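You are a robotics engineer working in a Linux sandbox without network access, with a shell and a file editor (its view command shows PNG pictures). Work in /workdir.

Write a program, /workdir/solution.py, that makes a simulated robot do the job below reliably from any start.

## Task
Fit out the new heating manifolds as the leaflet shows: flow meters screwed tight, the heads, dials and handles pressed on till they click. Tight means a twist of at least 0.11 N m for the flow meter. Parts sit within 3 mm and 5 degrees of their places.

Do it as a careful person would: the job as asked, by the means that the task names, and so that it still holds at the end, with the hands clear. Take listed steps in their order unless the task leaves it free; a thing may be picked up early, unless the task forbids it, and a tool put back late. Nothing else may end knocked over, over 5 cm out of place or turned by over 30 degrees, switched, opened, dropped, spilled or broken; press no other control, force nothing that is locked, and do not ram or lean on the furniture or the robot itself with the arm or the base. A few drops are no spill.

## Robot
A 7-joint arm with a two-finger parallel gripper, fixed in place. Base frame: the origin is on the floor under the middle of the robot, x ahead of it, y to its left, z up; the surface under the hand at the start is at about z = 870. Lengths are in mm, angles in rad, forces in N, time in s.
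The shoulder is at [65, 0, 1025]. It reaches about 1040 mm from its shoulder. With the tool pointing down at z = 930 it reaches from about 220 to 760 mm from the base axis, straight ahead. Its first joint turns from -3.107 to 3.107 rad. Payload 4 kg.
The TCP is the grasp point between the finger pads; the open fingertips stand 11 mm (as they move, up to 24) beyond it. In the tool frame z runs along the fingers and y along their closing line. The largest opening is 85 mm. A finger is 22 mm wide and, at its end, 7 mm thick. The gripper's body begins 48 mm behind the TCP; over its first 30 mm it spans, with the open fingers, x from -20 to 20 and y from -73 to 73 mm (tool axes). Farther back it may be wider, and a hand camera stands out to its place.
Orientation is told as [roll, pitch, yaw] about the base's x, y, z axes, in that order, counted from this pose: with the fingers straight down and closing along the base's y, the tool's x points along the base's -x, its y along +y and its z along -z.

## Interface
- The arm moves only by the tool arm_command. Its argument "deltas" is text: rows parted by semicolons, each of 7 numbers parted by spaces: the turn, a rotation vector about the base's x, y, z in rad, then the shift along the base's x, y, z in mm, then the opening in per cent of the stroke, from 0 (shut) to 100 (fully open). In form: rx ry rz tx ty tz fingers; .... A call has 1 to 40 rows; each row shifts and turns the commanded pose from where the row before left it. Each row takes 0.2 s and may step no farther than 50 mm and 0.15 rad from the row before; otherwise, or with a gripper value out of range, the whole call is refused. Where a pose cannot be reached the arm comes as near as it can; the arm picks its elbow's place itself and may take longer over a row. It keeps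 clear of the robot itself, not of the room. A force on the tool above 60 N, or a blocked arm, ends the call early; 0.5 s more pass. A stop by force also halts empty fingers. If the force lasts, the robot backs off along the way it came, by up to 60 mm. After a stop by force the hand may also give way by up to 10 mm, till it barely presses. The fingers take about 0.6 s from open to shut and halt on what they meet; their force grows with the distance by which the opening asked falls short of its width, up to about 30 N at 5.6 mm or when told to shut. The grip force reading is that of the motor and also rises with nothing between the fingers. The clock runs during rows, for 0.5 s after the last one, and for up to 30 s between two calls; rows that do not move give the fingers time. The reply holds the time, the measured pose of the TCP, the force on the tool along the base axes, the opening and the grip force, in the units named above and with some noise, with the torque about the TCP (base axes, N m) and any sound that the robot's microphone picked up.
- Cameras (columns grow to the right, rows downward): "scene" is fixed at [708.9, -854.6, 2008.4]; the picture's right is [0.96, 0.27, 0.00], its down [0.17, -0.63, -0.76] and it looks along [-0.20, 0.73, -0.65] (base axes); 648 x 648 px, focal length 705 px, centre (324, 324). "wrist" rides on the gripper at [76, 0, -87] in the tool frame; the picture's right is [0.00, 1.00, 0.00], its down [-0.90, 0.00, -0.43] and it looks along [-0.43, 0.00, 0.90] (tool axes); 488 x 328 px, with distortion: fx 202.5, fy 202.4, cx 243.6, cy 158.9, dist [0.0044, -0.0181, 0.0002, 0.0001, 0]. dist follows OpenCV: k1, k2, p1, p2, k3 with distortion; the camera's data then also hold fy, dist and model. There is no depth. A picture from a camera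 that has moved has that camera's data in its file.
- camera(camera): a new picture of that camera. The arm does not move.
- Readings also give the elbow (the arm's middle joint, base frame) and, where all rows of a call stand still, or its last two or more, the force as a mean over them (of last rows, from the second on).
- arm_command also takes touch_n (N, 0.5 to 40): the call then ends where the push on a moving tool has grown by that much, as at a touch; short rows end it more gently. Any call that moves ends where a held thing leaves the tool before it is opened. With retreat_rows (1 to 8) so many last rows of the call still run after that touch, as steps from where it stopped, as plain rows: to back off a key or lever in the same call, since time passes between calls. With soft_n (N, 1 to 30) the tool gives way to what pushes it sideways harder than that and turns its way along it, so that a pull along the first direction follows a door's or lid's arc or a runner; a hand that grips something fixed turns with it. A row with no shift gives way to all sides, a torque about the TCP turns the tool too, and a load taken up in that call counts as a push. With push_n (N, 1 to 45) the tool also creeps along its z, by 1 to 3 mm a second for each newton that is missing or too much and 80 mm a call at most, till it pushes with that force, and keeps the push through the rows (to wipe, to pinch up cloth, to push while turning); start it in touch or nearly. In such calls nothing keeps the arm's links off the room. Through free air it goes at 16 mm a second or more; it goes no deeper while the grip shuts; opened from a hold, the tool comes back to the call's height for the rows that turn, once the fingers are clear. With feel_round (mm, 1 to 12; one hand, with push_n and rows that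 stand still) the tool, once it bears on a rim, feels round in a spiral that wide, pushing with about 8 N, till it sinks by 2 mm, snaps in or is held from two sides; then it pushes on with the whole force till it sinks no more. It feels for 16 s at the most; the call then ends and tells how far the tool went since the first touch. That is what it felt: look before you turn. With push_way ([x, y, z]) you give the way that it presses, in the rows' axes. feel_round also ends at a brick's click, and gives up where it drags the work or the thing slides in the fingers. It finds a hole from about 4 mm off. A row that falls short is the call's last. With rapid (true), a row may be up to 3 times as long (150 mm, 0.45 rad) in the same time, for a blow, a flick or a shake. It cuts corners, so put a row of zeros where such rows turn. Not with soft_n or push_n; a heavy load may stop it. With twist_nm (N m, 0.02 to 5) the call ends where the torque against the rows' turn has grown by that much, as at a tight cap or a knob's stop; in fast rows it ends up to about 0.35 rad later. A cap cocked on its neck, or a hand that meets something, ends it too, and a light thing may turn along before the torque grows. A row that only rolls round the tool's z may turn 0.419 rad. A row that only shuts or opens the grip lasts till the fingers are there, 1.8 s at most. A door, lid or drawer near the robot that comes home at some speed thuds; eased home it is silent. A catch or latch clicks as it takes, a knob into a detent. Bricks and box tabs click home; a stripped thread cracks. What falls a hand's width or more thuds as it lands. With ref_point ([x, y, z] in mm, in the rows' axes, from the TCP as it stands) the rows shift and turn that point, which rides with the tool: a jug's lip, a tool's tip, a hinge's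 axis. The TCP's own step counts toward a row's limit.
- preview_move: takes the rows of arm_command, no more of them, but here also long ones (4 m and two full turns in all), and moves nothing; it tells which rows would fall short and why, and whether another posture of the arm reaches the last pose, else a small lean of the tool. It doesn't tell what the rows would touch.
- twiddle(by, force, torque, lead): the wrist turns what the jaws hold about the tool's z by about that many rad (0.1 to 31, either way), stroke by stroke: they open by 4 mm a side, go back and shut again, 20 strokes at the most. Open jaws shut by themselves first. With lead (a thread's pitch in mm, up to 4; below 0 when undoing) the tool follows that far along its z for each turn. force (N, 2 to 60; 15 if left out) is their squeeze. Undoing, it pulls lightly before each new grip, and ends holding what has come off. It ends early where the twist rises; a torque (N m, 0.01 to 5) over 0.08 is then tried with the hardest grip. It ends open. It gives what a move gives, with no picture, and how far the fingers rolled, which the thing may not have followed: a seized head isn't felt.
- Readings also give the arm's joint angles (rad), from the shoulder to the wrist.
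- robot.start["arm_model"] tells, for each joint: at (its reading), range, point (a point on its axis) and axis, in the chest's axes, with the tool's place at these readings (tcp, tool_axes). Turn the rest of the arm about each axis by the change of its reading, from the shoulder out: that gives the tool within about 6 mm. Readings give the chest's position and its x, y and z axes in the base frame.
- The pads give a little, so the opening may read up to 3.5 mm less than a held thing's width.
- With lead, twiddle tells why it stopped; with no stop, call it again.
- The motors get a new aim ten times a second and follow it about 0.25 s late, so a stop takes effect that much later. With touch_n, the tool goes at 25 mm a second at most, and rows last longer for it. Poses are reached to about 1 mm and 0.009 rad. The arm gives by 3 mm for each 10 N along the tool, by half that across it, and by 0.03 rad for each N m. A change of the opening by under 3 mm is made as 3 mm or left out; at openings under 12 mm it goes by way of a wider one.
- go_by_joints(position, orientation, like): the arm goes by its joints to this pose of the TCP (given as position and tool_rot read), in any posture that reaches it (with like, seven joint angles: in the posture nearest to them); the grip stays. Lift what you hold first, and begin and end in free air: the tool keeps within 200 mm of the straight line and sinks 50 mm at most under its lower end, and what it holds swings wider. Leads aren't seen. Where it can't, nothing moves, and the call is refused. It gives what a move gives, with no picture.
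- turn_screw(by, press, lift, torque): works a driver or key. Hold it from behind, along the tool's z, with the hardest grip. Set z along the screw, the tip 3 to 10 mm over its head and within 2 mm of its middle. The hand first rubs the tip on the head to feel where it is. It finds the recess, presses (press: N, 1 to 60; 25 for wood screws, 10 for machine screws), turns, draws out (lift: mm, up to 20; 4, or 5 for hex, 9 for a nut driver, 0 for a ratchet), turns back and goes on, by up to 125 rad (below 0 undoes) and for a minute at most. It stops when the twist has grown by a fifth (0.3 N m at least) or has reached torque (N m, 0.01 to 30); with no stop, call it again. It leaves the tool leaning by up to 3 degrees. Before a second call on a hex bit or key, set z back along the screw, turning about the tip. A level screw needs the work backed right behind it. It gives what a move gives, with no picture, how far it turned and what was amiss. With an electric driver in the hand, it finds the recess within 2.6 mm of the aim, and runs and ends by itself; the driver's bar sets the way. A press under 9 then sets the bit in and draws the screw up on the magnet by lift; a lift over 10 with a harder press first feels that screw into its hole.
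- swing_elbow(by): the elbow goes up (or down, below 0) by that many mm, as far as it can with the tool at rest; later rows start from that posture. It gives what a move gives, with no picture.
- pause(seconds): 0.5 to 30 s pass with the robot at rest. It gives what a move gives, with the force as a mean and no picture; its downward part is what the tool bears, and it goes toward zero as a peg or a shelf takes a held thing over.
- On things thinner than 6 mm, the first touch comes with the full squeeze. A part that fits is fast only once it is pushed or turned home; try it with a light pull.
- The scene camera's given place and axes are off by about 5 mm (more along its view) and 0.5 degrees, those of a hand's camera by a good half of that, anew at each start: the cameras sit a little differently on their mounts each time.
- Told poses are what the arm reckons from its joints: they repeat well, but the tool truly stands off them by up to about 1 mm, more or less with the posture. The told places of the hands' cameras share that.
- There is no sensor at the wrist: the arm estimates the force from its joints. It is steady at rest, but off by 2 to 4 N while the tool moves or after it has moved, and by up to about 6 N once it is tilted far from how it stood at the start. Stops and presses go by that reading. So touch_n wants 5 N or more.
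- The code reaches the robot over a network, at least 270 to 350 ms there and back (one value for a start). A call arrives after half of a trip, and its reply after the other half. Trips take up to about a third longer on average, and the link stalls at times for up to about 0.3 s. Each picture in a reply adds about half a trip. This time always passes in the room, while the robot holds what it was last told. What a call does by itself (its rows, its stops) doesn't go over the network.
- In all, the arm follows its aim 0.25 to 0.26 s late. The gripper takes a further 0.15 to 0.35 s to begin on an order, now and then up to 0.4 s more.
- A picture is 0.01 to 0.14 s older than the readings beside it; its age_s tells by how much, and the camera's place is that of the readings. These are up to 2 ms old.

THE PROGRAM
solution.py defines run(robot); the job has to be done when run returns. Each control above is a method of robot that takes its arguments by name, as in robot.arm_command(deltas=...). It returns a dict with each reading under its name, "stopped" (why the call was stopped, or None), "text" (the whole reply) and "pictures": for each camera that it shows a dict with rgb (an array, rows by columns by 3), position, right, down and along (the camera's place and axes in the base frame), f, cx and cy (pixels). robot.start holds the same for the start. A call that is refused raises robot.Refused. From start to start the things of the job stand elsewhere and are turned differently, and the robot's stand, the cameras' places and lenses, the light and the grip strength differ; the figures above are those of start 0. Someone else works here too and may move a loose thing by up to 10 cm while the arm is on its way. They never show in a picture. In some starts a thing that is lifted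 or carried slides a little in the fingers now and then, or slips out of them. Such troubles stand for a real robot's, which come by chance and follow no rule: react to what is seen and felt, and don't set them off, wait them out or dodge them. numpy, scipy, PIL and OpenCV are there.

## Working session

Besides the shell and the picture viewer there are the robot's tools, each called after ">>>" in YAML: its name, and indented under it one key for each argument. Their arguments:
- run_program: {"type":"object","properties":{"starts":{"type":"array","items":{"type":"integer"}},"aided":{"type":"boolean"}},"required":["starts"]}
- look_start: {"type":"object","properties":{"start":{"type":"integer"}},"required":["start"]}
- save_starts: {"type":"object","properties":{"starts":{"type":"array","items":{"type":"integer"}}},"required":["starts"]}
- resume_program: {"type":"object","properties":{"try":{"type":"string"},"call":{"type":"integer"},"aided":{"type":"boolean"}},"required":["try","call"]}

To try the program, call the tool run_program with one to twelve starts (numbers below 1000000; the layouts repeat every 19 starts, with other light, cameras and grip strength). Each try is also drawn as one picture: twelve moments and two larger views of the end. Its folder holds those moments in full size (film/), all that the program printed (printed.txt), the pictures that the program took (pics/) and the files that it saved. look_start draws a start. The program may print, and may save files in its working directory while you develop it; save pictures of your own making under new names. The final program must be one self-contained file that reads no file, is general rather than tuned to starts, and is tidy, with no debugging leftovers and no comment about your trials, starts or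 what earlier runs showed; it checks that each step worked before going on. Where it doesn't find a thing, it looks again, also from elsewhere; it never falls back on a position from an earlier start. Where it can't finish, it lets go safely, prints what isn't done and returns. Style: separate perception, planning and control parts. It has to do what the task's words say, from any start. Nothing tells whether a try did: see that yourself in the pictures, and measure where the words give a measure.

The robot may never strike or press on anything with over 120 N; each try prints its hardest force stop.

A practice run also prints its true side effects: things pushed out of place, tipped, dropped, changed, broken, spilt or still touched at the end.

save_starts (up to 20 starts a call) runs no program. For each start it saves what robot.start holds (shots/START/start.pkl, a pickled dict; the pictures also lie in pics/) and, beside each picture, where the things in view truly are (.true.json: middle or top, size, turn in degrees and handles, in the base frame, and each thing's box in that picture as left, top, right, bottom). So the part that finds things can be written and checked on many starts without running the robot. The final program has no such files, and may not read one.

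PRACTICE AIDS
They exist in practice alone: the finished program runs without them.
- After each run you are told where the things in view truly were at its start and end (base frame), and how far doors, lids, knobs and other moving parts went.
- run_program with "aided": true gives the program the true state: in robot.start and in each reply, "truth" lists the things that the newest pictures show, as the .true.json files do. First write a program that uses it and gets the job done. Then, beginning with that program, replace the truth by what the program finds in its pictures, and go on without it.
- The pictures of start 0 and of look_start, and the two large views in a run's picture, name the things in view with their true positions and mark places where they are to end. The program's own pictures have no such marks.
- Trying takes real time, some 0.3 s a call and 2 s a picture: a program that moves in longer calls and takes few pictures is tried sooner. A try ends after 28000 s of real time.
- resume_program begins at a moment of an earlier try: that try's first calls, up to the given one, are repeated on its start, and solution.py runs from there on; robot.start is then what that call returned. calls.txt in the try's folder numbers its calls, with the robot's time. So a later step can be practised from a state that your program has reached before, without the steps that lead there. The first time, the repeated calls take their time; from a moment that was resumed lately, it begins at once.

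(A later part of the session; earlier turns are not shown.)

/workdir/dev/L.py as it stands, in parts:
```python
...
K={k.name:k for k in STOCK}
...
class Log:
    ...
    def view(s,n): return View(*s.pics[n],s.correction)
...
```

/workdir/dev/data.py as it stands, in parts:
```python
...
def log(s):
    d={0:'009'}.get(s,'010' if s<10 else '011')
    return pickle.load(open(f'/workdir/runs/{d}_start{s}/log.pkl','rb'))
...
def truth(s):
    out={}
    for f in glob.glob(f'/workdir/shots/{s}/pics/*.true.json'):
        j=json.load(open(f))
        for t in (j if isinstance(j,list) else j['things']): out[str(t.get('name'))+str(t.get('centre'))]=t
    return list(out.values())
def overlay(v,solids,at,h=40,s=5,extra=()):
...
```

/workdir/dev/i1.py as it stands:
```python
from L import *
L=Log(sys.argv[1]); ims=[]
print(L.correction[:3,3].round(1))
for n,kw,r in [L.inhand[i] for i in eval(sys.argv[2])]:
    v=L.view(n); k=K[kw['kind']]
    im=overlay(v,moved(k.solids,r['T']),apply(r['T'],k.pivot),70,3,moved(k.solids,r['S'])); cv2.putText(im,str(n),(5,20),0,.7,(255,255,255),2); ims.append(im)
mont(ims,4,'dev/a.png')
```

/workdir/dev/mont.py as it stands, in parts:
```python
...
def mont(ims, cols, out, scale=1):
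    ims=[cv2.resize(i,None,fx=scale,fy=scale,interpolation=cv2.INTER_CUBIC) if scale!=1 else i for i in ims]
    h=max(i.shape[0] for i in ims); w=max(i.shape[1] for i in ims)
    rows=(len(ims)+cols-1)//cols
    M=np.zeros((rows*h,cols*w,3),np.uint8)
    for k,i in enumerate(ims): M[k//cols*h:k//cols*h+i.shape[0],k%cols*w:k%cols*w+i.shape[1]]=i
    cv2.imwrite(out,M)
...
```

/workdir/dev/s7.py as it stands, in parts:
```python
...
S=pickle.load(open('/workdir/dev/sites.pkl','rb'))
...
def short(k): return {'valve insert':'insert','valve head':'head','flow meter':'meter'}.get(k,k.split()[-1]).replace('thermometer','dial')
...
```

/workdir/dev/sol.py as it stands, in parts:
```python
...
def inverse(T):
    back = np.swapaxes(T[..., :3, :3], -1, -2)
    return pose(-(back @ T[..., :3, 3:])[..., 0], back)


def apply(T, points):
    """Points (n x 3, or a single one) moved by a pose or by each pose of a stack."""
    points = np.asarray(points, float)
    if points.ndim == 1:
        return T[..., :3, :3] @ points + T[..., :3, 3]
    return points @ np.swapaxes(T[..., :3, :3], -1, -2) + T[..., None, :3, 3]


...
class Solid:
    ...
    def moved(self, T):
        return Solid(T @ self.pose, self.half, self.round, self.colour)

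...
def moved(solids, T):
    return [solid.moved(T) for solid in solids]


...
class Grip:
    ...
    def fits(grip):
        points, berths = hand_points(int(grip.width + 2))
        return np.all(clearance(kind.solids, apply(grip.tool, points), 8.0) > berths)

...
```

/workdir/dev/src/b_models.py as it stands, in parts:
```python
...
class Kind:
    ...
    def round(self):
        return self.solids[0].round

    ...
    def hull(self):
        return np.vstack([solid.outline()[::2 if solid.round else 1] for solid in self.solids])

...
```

```bash
cd /workdir; for s in 2 4 9; do echo == $s; cut -c1-170 runs/013_start$s/trace.txt | grep -v "TROUBLE in take"; done
```

```text
== 2
50 115s setup 8s [-130.   -99.5] -0.00deg clutter [] 658 valve head[-72, -552, 20] t90 m0.81; valve head[-34, -338, 19] t90 m0.83; valve head[3, -511, 19] t90 m0.86; valv
54 129s  plan valve insert[168, 265, 20] t0 m0.85 c0.9 w22/38 sl0 lean0 -> fit0 [42, -83, 60] 0.5s
66 156s   took w22.0 valve insert[168, 265, 20] t0 m0.85
71 164s   inhand [-1.1  0.3  0.6] [ 0.4 -1.3  0. ] m0.54 w22.0
73 167s   lowered 14.0 touch  [-1.5  0.3  0.1]
74 176s   felt [-1.0, 0.2, 0.3] stopped in row 5: it sank and bears again, or is held from two sides; the commanded pose is now the measured one 
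74 176s    felt -1.2
80 185s  plan valve head[3, -511, 20] t90 m0.83 c5.8 w40/56 sl45 lean45 -> flat0 [60, -540, 0] 2.2s
90 208s   took w39.7 valve head[3, -511, 19] t90 m0.83
96 218s   inhand [-1.1 -0.2  0.6] [-0.3  0.4  0.3] m0.88 w39.7
98 223s   lowered -0.3 None  [-1.2  1.4  5. ]
105 232s  plan valve head[60, -540, 25] t0 m0.86 c0.2 w40/56 sl0 lean0 -> fit0 [42, -83, 68] 0.3s
114 249s   took w39.7 valve head[60, -540, 25] t0 m0.86
119 258s   inhand [-1.6 -0.   1.1] [ 0.3  1.3 -0. ] m0.87 w39.7
121 263s   lowered 4.1 touch  [-1.2  0.2  2.5]
122 265s    pressed -2.3 snap [-4.87  0.06 15.93]
130 276s  plan flow meter[8, 0, 36] t0 m0.96 c0.9 w27/43 sl0 lean0 -> fit0 [-42, -58, 62] 1.2s
141 301s   took w26.7 flow meter[8, 0, 36] t0 m0.96
146 310s   inhand [1.7 0.7 0.1] [ 0.7  0.1 -0. ] m0.71 w26.7
148 313s   lowered 11.7 touch  [-1.9 -1.  -1.5]
149 321s   felt [0.0, -0.5, 0.0] stopped in row 5: it sank and bears again, or is held from two sides; the commanded pose is now the measured one 
149 321s    felt 6.5
150 382s    twiddle 4.8 12.008 None 
151 424s    twiddle 3.8 6.283 the twist at the wrist rose to the torque asked for 
158 434s  plan flow meter[159, -36, 15] t80 m0.76 c7.2 w27/43 sl60 lean22 -> hole0 [-29, 167, 12] 1.4s
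169 461s   took w26.4 flow meter[159, -34, 11] t89 m0.76
175 475s   inhand [-0.5 -0.2  0.9] [-0.5  0.4  0.9] m0.76 w26.4
177 478s   lowered 13.4 touch  [0.6 1.9 0.5]
178 484s   felt [2.9, -1.1, -11.7] stopped in row 5: it sank and bears again, or is held from two sides; the commanded pose is now the measured one 
185 494s  plan flow meter[-29, 168, 36] t0 m0.86 c0.2 w27/43 sl0 lean0 -> fit0 [-42, -108, 62] 0.3s
196 518s   took w26.7 flow meter[-29, 168, 36] t0 m0.86
201 526s   inhand [ 0.3 -0.2 -0.3] [ 0.  2. -0.] m0.70 w26.7
203 530s   lowered 5.2 touch  [-0.7  0.   1.7]
204 580s    twiddle 2.2 12.008 None 
205 622s    twiddle 1.0 6.458 the twist at the wrist rose to the torque asked for 
212 632s  plan blue handle[25, -659, 8] t90 m0.91 c7.0 w54/70 sl45 lean45 -> flat0 [60, -540, 0] 1.2s
222 654s   took w53.9 blue handle[25, -659, 8] t90 m0.91
227 662s   inhand [-2.9 -0.3  2.9] [-0.1 -0.1 -0.2] m0.97 w53.9
229 667s   lowered -0.4 None  [-1.9  1.2  4.8]
236 677s  plan blue handle[59, -543, 16] t0 m0.76 c0.6 w16/32 sl0 lean0 -> fit0 [42, 65, 66] 0.2s
246 696s   took w16.1 blue handle[58, -542, 12] t1 m0.76
251 707s   TROUBLE in advance the blue handle slipped out
280 765s search valve insert[77, 176, 11] t90 m0.44; valve head[97, -409, 19] t90 m0.80; valve head[-72, -552, 20] t90 m0.77; valve head[-34, -337, 20] t90 m0.80; red han
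282 771s  plan blue handle[41, -563, 8] t90 m0.90 c7.2 w54/70 sl45 lean45 -> flat0 [60, -540, 0] 0.6s
287 780s   TROUBLE in advance the blue handle is not where it was
291 786s  plan blue handle[41, -563, 8] t90 m0.92 c7.2 w54/70 sl45 lean45 -> flat0 [60, -540, 0] 0.7s
296 795s   TROUBLE in advance the blue handle is not where it was
300 801s  plan blue handle[41, -562, 8] t90 m0.89 c7.4 w54/70 sl60 lean30 -> flat0 [-40, -680, 0] 0.7s
311 826s   took w53.9 blue handle[41, -563, 8] t90 m0.89
318 842s   inhand [-2.3 -0.2  5.1] [-0.3 -3.1 -0. ] m0.94 w53.9
320 846s   lowered -0.4 None  [0.1 1.9 2.2]
327 856s  plan blue handle[-46, -681, 12] t180 m0.76 c12.8 w22/38 sl150 lean30 -> flat90 [160, -244, 8] 0.6s
333 866s   TROUBLE in advance the blue handle is not where it was
337 872s  plan blue handle[-47, -682, 11] t178 m0.76 c12.7 w22/38 sl150 lean28 -> flat90 [160, -244, 8] 0.6s
342 880s   TROUBLE in advance the blue handle is not where it was
346 887s  plan red handle[225, -620, 8] t90 m0.85 c14.9 w28/44 sl90 lean30 -> flat90 [76, -539, 8] 0.9s
355 908s   took w0.0 red handle[226, -620, 7] t90 m0.85
362 928s   TROUBLE in advance the red handle slipped out
391 984s search valve insert[77, 176, 11] t90 m0.44; blue dial[-95, -563, 19] t46 m0.45; valve head[97, -409, 19] t90 m0.81; valve head[-34, -338, 19] t90 m0.81; blue dia
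393 991s  plan red handle[199, -621, 6] t89 m0.90 c14.3 w28/44 sl90 lean40 -> flat90 [96, -559, 8] 0.2s
403 1011s   took w27.9 red handle[199, -621, 3] t90 m0.90
410 1026s   inhand [0.9 0.8 0.8] [ 1.   0.2 -1. ] m0.27 w18.0
412 1031s   lowered -3.2 None  [0.  0.2 1.2]
419 1042s   TROUBLE in advance the red handle is not where it was
421 1044s  plan red handle[100, -598, 8] t90 m0.88 c9.3 w54/70 sl90 lean0 -> flat90 [8, -446, 8] 0.3s
429 1059s   took w53.9 red handle[101, -598, 7] t90 m0.88
434 1067s   inhand [-9.4 -0.4 12.3] [ -0.3 -33.2   0. ] m1.00 w53.9
441 1083s   inhand [-0.3  0.2  0.2] [ 0.2  0.2 -0. ] m0.95 w53.9
443 1088s   lowered -2.2 None  [0.  0.3 1.1]
450 1097s  plan red handle[9, -456, 8] t90 m0.79 c7.4 w54/70 sl60 lean30 -> flat0 [140, -540, 0] 0.6s
459 1116s   took w53.9 red handle[9, -455, 9] t84 m0.79
463 1125s   TROUBLE in advance the hand did not get there
492 1182s search valve insert[77, 176, 11] t90 m0.44; blue dial[-95, -563, 19] t46 m0.45; blue handle[-45, -683, 11] t4 m0.67; valve head[97, -409, 19] t90 m0.82; valve h
494 1189s  plan red handle[111, -560, 8] t90 m0.92 c7.0 w54/70 sl45 lean45 -> flat0 [60, -540, 0] 0.5s
504 1212s   took w53.9 red handle[111, -560, 7] t90 m0.92
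511 1228s   inhand [-1.8 -0.3  2.2] [-0.6  3.   0.5] m0.97 w53.9
513 1231s   lowered 13.6 touch  [-0.4  1.1 -1. ]
522 1248s  plan blue dial[-86, 400, 24] t0 m1.00 c0.2 w40/56 sl0 lean0 -> fit0 [42, 0, 60] 0.6s
531 1265s   took w40.0 blue dial[-86, 400, 24] t0 m1.00
535 1272s   inhand [ 0.2  0.1 -0.1] [-0.  -0.8  0. ] m0.84 w40.0
537 1276s   lowered 11.3 touch  [-2.1  0.9  1. ]
538 1278s   felt [-0.2, 0.1, -6.1] stopped in row 5: it sank and bears again, or is held from two sides; the commanded pose is now the measured one 
538 1278s    felt 4.2
539 1281s    pressed -0.6 snap [-5.24 -0.35 17.44]
543 1286s cpu 51.59464534
== 4
46 111s setup 9s [-132.1  -99.5] -0.00deg clutter [] 634 valve head[108, -145, 19] t90 m0.82; valve head[74, -471, 19] t90 m0.77; valve head[-65, -568, 19] t90 m0.88; val
49 123s  plan valve insert[169, 12, 19] t0 m0.68 c0.9 w22/38 sl0 lean0 -> fit0 [42, -83, 60] 0.5s
59 143s   took w22.0 valve insert[169, 12, 16] t4 m0.68
67 165s   inhand [-2.2 -0.3  0.1] [-0.4  2.8  0. ] m0.64 w22.0
69 169s   lowered 13.0 touch  [ 0.  -0.6  0.5]
70 177s   felt [3.4, -2.3, -15.1] stopped in row 5: it sank and bears again, or is held from two sides; the commanded pose is now the measured one 
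70 177s    felt -2.2
76 186s  plan valve head[-66, -568, 19] t90 m0.93 c6.7 w40/56 sl75 lean18 -> flat0 [-62, -460, -1] 3.0s
86 212s   took w39.5 valve head[-65, -568, 19] t90 m0.93
93 227s   inhand [-1.5  0.2  0.4] [-0.  -1.2 -0.1] m0.80 w39.5
95 232s   lowered -0.8 None  [-0.8  1.7  5.3]
102 243s  plan valve head[-63, -459, 24] t0 m1.00 c0.2 w40/56 sl0 lean0 -> fit0 [42, -83, 68] 0.3s
110 259s   took w40.0 valve head[-63, -460, 24] t0 m1.00
116 272s   inhand [0.2 0.7 0.2] [ 0.3  1.5 -0. ] m0.79 w40.0
118 277s   lowered 4.4 touch  [1.2 0.8 0.6]
119 279s    pressed -1.6 snap [-2.23  1.22 16.76]
127 290s  plan flow meter[120, 220, 14] t97 m0.89 c9.5 w27/43 sl105 lean8 -> flat99 [-42, -448, 18] 1.6s
136 311s   took w26.8 flow meter[119, 219, 14] t99 m0.89
141 320s   inhand [-1.   0.2  2.7] [0.2 6.8 0.6] m0.64 w26.8
143 325s   lowered -2.8 None  [-0.9  1.   1.4]
149 332s  plan flow meter[-64, -457, 14] t97 m0.76 c7.1 w27/43 sl60 lean37 -> hole0 [-75, 167, 12] 0.8s
158 351s   took w26.5 flow meter[-64, -457, 13] t93 m0.76
164 364s   inhand [-4.  -0.4  5.8] [-0.   2.8  0. ] m0.71 w26.5
166 368s   lowered 15.1 touch  [ 0.4 -0.5  2.9]
167 386s   felt [-0.6, 2.3, 0.1] None 
174 396s   TROUBLE in advance the flow meter is not where it was
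177 401s  plan flow meter[121, 153, 14] t97 m0.84 c9.1 w27/43 sl90 lean7 -> flat99 [-42, -448, 18] 1.0s
186 420s   took w26.8 flow meter[121, 153, 14] t99 m0.84
193 435s   inhand [ 2.2  0.  -1.4] [0.  4.8 0.2] m0.95 w26.8
195 440s   lowered 3.8 touch  [-1.5  0.9  2.2]
201 447s  plan flow meter[-60, -459, 14] t99 m0.59 c7.1 w27/43 sl60 lean39 -> hole0 [17, 167, 12] 0.6s
206 457s   TROUBLE in advance the flow meter is not where it was
211 467s  plan flow meter[96, 323, 14] t99 m0.77 c11.9 w66/82 sl90 lean9 -> flat99 [178, 149, 18] 0.4s
219 485s   took w66.0 flow meter[96, 323, 14] t99 m0.77
224 496s   inhand [ 0.2 -1.6  1.8] [-0.8  0.  -0.8] m0.83 w66.0
226 500s   lowered -1.2 None  [-0.2  0.6  3.4]
232 510s  plan flow meter[150, 153, 14] t99 m0.78 c7.2 w27/43 sl60 lean39 -> hole0 [-29, 227, 12] 0.6s
241 526s   took w26.5 flow meter[151, 153, 14] t99 m0.78
247 540s   inhand [-0.8 -0.2  2.5] [ 0.3 -5.6 -0.4] m0.82 w26.5
249 544s   lowered 13.0 touch  [-0.7 -0.7 -0.2]
250 551s   felt [3.6, -1.7, -12.3] stopped in row 5: it sank and bears again, or is held from two sides; the commanded pose is now the measured one 
257 561s  plan flow meter[-28, 227, 36] t0 m0.95 c0.2 w27/43 sl0 lean0 -> fit0 [-42, -58, 62] 0.3s
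268 588s   took w26.5 flow meter[-28, 227, 36] t0 m0.95
273 595s   inhand [ 0.1  0.6 -0.7] [ 0.9  0.7 -0. ] m0.62 w26.5
275 600s   lowered 5.1 touch  [ 0.1  0.  -0.1]
276 658s    twiddle 3.1 12.008 None 
277 699s    twiddle 1.9 6.475 the twist at the wrist rose to the torque asked for 
283 706s  plan flow meter[8, 11, 27] t99 m0.92 c12.8 w66/82 sl90 lean13 -> flat99 [170, 61, 18] 0.6s
291 722s   took w66.0 flow meter[8, 11, 27] t99 m0.92
297 738s   TROUBLE in advance the flow meter slipped out
301 743s  plan flow meter[-79, 177, 50] t0 m0.94 c0.2 w27/43 sl0 lean0 -> fit0 [-42, -108, 62] 0.4s
312 767s   took w26.8 flow meter[-79, 177, 50] t0 m0.94
317 775s   inhand [ 1.4  0.5 -0. ] [ 1.1  1.2 -0. ] m0.60 w26.8
319 780s   lowered 6.4 touch  [-1.2  0.   0.4]
320 838s    twiddle 5.1 12.008 None 
321 882s    twiddle 3.7 6.789 the twist at the wrist rose to the torque asked for 
328 892s  plan blue handle[47, -372, 7] t90 m0.96 c7.6 w54/70 sl75 lean15 -> flat0 [-62, -560, -1] 1.0s
337 910s   took w54.0 blue handle[47, -372, 7] t90 m0.96
343 923s   inhand [-2.9  0.1  1.5] [-0.9  5.6  1.1] m0.80 w54.0
345 928s   lowered -3.4 None  [-1.6  1.   1.5]
352 939s  plan blue handle[-66, -560, 15] t0 m0.72 c0.6 w16/32 sl0 lean0 -> fit0 [42, 65, 66] 0.2s
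362 960s   took w16.0 blue handle[-66, -560, 15] t0 m0.72
367 969s   inhand [-5.2  1.1 14.7] [ 0.5 44.5 -1.2] m0.72 w16.0
373 984s   inhand [ 0.5 -1.3  1.2] [-0.6 -1.4  1.4] m0.73 w16.0
375 989s   lowered -3.3 None  [-2.8 -0.2  0.2]
376 991s    pressed -6.2  [-5.29 -0.17 18.48]
385 1006s  plan red handle[2, -652, 7] t90 m0.92 c7.4 w54/70 sl60 lean30 -> flat0 [-62, -580, -1] 0.9s
394 1027s   took w54.0 red handle[2, -652, 7] t90 m0.92
399 1038s   inhand [-4.4 -0.   5.5] [ 0.1 -2.8 -0.1] m0.98 w54.0
401 1042s   lowered 0.9 None  [-1.4  0.8  5.1]
408 1053s  plan red handle[-71, -582, 15] t0 m0.70 c0.6 w16/32 sl0 lean0 -> fit0 [-42, 65, 66] 0.2s
417 1069s   took w16.0 red handle[-71, -583, 12] t2 m0.70
423 1080s   inhand [-2.8 -0.7  0.2] [-0.7 -0.4  1. ] m0.38 w16.0
425 1085s   lowered 5.3 touch  [-0.6  0.1  0.6]
426 1088s    pressed 4.9  [-5.44 -2.   19.47]
433 1098s  plan blue dial[-64, 441, 23] t0 m1.00 c0.2 w40/56 sl0 lean0 -> fit0 [42, 0, 60] 0.6s
443 1124s   took w5.2 blue dial[-63, 441, 23] t0 m1.00
449 1142s   TROUBLE in advance the blue dial slipped out
453 1149s   TROUBLE in advance the blue dial is not where it was
483 1212s search valve head[-59, -251, 32] t90 m0.44; valve head[74, -471, 19] t90 m0.83; valve head[55, -570, 19] t90 m0.88; red dial[-97, 38, 23] t0 m0.88; valve head[1
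486 1225s  plan blue dial[-65, 472, 19] t90 m0.82 c8.8 w40/56 sl75 lean25 -> hole0 [39, 297, 10] 0.9s
494 1242s   took w40.0 blue dial[-65, 472, 19] t90 m0.82
500 1256s   inhand [-1.   0.5  1.8] [0.1 3.3 0.2] m0.71 w40.0
502 1260s   lowered 14.8 touch  [-1.8 -1.7  3.3]
503 1264s   felt [1.0, 0.2, -17.3] stopped in row 5: it sank and bears again, or is held from two sides; the commanded pose is now the measured one 
510 1274s  plan blue dial[39, 297, 34] t0 m0.96 c0.3 w40/56 sl0 lean0 -> fit0 [42, 0, 60] 0.2s
521 1302s   took w40.0 blue dial[40, 297, 34] t0 m0.96
528 1320s   inhand [-1.6  0.7  1.2] [ 0.2 -1.2  0. ] m0.76 w40.0
530 1325s   lowered 4.8 touch  [0.4 0.4 0. ]
531 1327s    pressed -0.5 snap [-5.6   0.46 16.36]
535 1332s cpu 48.201098471
== 9
49 114s setup 9s [-130.   -99.5] 0.00deg clutter [] 659 blue dial[-32, 231, 34] t3 m0.86; valve head[-15, -505, 19] t90 m0.93; valve head[16, -417, 20] t90 m0.86; valve h
51 125s  plan valve insert[181, -51, 19] t0 m0.97 c2.4 w22/38 sl0 lean0 -> fit0 [42, -83, 60] 2.5s
61 150s   took w22.2 valve insert[181, -51, 19] t0 m0.97
69 170s   inhand [-0.9  0.2  0.7] [ 0.2 -1.7  0. ] m0.52 w22.2
71 174s   lowered -1.2 None  [-0.3  0.1  2.7]
77 185s  plan valve head[209, -494, 19] t90 m0.95 c5.9 w40/56 sl45 lean45 -> flat0 [140, -480, 0] 2.3s
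87 209s   took w39.8 valve head[209, -494, 19] t90 m0.95
94 224s   inhand [0.7 0.7 2. ] [-0.3  0.6  0.3] m0.82 w39.8
96 228s   lowered -1.2 None  [-0.6 -0.6  4.8]
104 238s  plan valve head[140, -480, 25] t0 m0.91 c0.2 w40/56 sl0 lean0 -> fit0 [42, -83, 68] 0.3s
113 256s   took w39.8 valve head[140, -480, 25] t0 m0.91
119 267s   inhand [-1.2 -0.5  1.3] [0.  1.1 0. ] m0.89 w39.8
121 271s   lowered 3.8 touch  [ 0.4 -0.6  2.1]
122 274s    pressed -2.4 snap [-2.8  -0.7  16.28]
129 283s  plan flow meter[146, 301, 15] t80 m0.79 c6.1 w27/43 sl45 lean35 -> hole0 [17, 167, 11] 1.4s
140 309s   took w26.9 flow meter[147, 300, 12] t87 m0.79
146 322s   inhand [-1.4 -0.6  2.3] [ 0.2  7.5 -0.2] m0.74 w26.9
148 327s   lowered 13.4 touch  [ 0.1 -1.   1.8]
149 344s   felt [4.4, 6.9, 0.2] None 
156 356s  plan flow meter[21, 178, 49] t0 m0.93 c0.2 w27/43 sl0 lean0 -> fit0 [-42, -58, 62] 0.4s
166 376s   took w26.5 flow meter[21, 178, 49] t0 m0.93
171 385s   inhand [-0.1  0.9  0.4] [ 0.6 -0.4  0. ] m0.65 w26.5
173 389s   lowered 6.1 touch  [ 2.8 -0.4  1.5]
174 448s    twiddle 3.5 12.008 None 
175 489s    twiddle 1.6 6.545 the twist at the wrist rose to the torque asked for 
183 503s  plan flow meter[100, -131, 14] t99 m0.84 c11.0 w27/43 sl105 lean20 -> flat99 [160, -116, 18] 1.1s
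191 518s   took w26.9 flow meter[100, -131, 14] t99 m0.84
198 536s   inhand [-3.2 -0.4  0.2] [ 0.2 -0.1  0.9] m0.81 w26.9
200 541s   lowered -0.4 None  [-1.8 -0.6  5.6]
206 547s  plan flow meter[116, -64, 14] t99 m0.89 c10.1 w27/43 sl105 lean6 -> flat99 [160, -63, 18] 1.0s
218 576s   took w26.5 flow meter[116, -64, 14] t99 m0.89
226 596s   inhand [-1.1 -0.8  1.6] [ 0.1  8.2 -0.5] m0.77 w26.5
228 601s   lowered 2.7 touch  [ 0.  -1.2  1.7]
234 608s  plan flow meter[157, -37, 15] t80 m0.84 c6.1 w27/43 sl45 lean35 -> hole0 [17, 167, 11] 0.5s
245 634s   took w26.9 flow meter[157, -38, 13] t85 m0.84
251 649s   inhand [-1.8 -1.   2.2] [-0.8  7.5  0.9] m0.77 w26.9
253 653s   lowered 13.8 touch  [-0.1 -1.7  2.3]
254 658s   felt [-0.2, -2.1, -12.9] stopped in row 5: it sank and bears again, or is held from two sides; the commanded pose is now the measured one 
261 669s  plan flow meter[16, 167, 35] t0 m0.89 c0.2 w27/43 sl0 lean0 -> fit0 [-42, -108, 62] 0.3s
270 685s   took w26.9 flow meter[16, 167, 35] t0 m0.89
276 699s   inhand [ 1.  -0.7 -1.4] [-0.7  0.6  0. ] m0.70 w26.9
278 703s   lowered 6.5 touch  [-0.1 -1.8  1.7]
279 753s    twiddle 3.9 12.008 None 
280 794s    twiddle 3.4 6.632 the twist at the wrist rose to the torque asked for 
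287 805s  plan blue handle[88, -322, 7] t90 m0.89 c9.5 w54/70 sl75 lean15 -> flat0 [-60, -640, -1] 0.8s
297 822s   took w53.8 blue handle[88, -322, 7] t90 m0.89
303 834s   inhand [-2.4 -0.2  1.2] [-0.7  5.8  0.9] m0.78 w53.8
305 839s   lowered -2.5 None  [-0.2 -0.8  2.4]
312 850s  plan blue handle[-63, -641, 15] t0 m0.86 c0.6 w16/32 sl0 lean0 -> fit0 [42, 65, 66] 0.2s
322 870s   took w16.0 blue handle[-63, -640, 15] t0 m0.86
327 880s   inhand [-4.2  1.2 12.1] [ 1.  47.6  0.1] m0.77 w16.0
334 896s   inhand [-1.8 -1.2 -2. ] [-0.4 -1.1  1.3] m0.45 w16.0
336 900s   lowered 2.8 touch  [ 0.7 -0.9 -0.1]
337 903s    pressed -0.4  [-1.61  0.99 17.68]
346 917s  plan red handle[168, -364, 7] t90 m0.92 c7.4 w54/70 sl60 lean30 -> flat0 [-60, -640, -1] 1.4s
356 940s   took w53.8 red handle[169, -364, 4] t91 m0.92
362 955s   inhand [-0.9 -0.2  1.4] [-0.3 -3.5  0.1] m0.90 w53.8
364 960s   lowered -0.0 None  [-1.7  0.7  6.4]
371 972s  plan red handle[-67, -641, 11] t180 m0.78 c13.1 w22/38 sl150 lean30 -> flat90 [-74, -648, 7] 0.5s
381 991s   TROUBLE in advance the fingers met something
386 998s  plan red handle[-64, -643, 15] t0 m0.67 c0.6 w16/32 sl0 lean0 -> fit0 [-42, 65, 66] 0.2s
395 1015s   took w16.0 red handle[-64, -641, 15] t0 m0.67
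400 1025s   inhand [-1.4  0.7  3.6] [ 0.6  1.9 -0.9] m0.62 w16.0
402 1029s   lowered 4.8 touch  [ 0.  -0.4  0.4]
403 1032s    pressed -4.1 snap [-3.45  2.32 15.58]
411 1042s  plan blue dial[-32, 232, 31] t2 m1.00 c0.8 w40/56 sl0 lean2 -> fit0 [42, 0, 60] 0.6s
420 1060s   took w39.4 blue dial[-32, 232, 32] t2 m1.00
425 1067s   inhand [ 0.4  0.3 -0.1] [-0.2  1.1  0. ] m0.82 w39.4
427 1071s   lowered 13.1 touch  [-0.1  0.4 -0.6]
428 1074s   felt [0.1, 0.3, -7.8] stopped in row 5: it sank and bears again, or is held from two sides; the commanded pose is now the measured one 
428 1074s    felt 4.3
429 1076s    pressed -0.9 snap [-4.48 -1.67 17.36]
433 1081s cpu 35.50711029
```

```bash
cd /workdir
export OMP_NUM_THREADS=1; cat > dev/i3.py <<'EOF'
from L import *
ims=[]
for tag,ns in (('13_4',(343,367,399,423)),('13_9',(303,327,362,400))):
    L=Log(tag)
    for n,kw,r in L.inhand:
        if n in ns:
            v=L.view(n); k=K[kw['kind']]
            im=overlay(v,moved(k.solids,r['T']),apply(r['T'],k.pivot),55,4); cv2.putText(im,str(n),(5,20),0,.7,(255,255,255),2); ims.append(im)
mont(ims,4,'dev/a.png')
EOF
python3 dev/i3.py
```

```text
(no output)
```

View /workdir/dev/a.png

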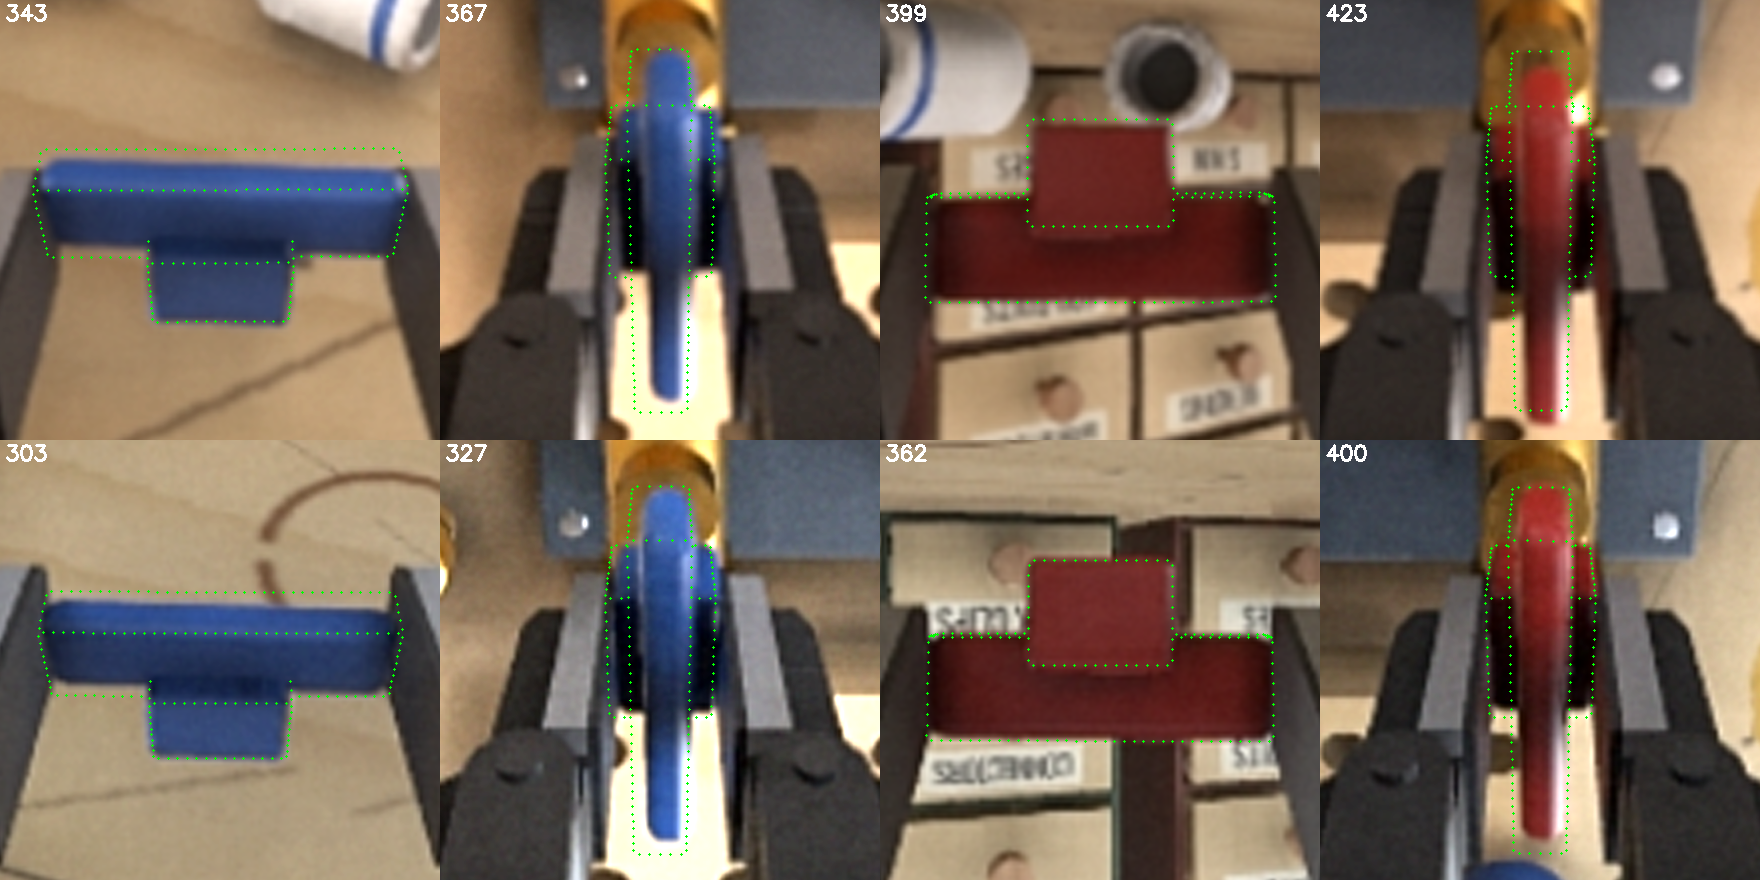

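```bash
cd /workdir && export OMP_NUM_THREADS=1; cat > dev/i4.py <<'EOF'
from s7 import *
import collections
C=collections.defaultdict(collections.Counter)
for s in range(19):
    for t in truth(s):
        if 'size' in t and short(t['name']) in ('insert','head','meter','dial','handle'): C[short(t['name'])][(t['tilt'],t['centre'][2])]+=1; ex=t
for k,c in C.items(): print(k,sorted(c.items()))
print(ex)
for s in (3,7):
    print([ (apply(inverse(S[s][0]),t['centre']).round(),t['tilt']) for t in truth(s) if 'dial' in t['name']])
EOF
python3 dev/i4.py; cat > dev/i5.py <<'EOF'
from L import *
ims=[]
for tag,ns in (('13_4',(67,93,116,141,164,193,224,247,500,528)),('13_9',(69,94,146,226,251))):
    L=Log(tag)
    for n,kw,r in L.inhand:
        if n in ns:
            v=L.view(n); k=K[kw['kind']]
            im=overlay(v,moved(k.solids,r['T']),apply(r['T'],Z*k.hull[:,2].max()/2),62,3); cv2.putText(im,str(n),(5,20),0,.7,(255,255,255),2); ims.append(im)
mont(ims,5,'dev/a.png')
EOF
python3 dev/i5.py
```

```text
insert [((0, 888.0), 75), ((79, 881.0), 1)]
meter [((0, 915.0), 1), ((79, 887.0), 1), ((82, 886.0), 1), ((90, 883.0), 1), ((97, 895.0), 1), ((98, 883.0), 7), ((99, 883.0), 54), ((99, 895.0), 9), ((101, 884.0), 1)]
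head [((90, 890.0), 76)]
dial [((0, 886.0), 17), ((0, 895.0), 3), ((0, 898.0), 4), ((8, 894.0), 1), ((46, 883.0), 5), ((90, 890.0), 2), ((176, 887.0), 1), ((180, 886.0), 5)]
handle [((90, 878.0), 37)]
{'name': 'wing handle', 'centre': [422.0, -359.0, 878.0], 'size': [54.0, 16.0, 28.0], 'yaw': 121.0, 'tilt': 90, 'foot_top_z': [870.0, 886.0], 'box': [395, 449, 424, 470]}
[(array([-68., 131.,  12.]), 46), (array([160., 122.,  15.]), 0)]
[(array([ 3., 59., 27.]), 0), (array([95.,  3., 15.]), 0)]
```

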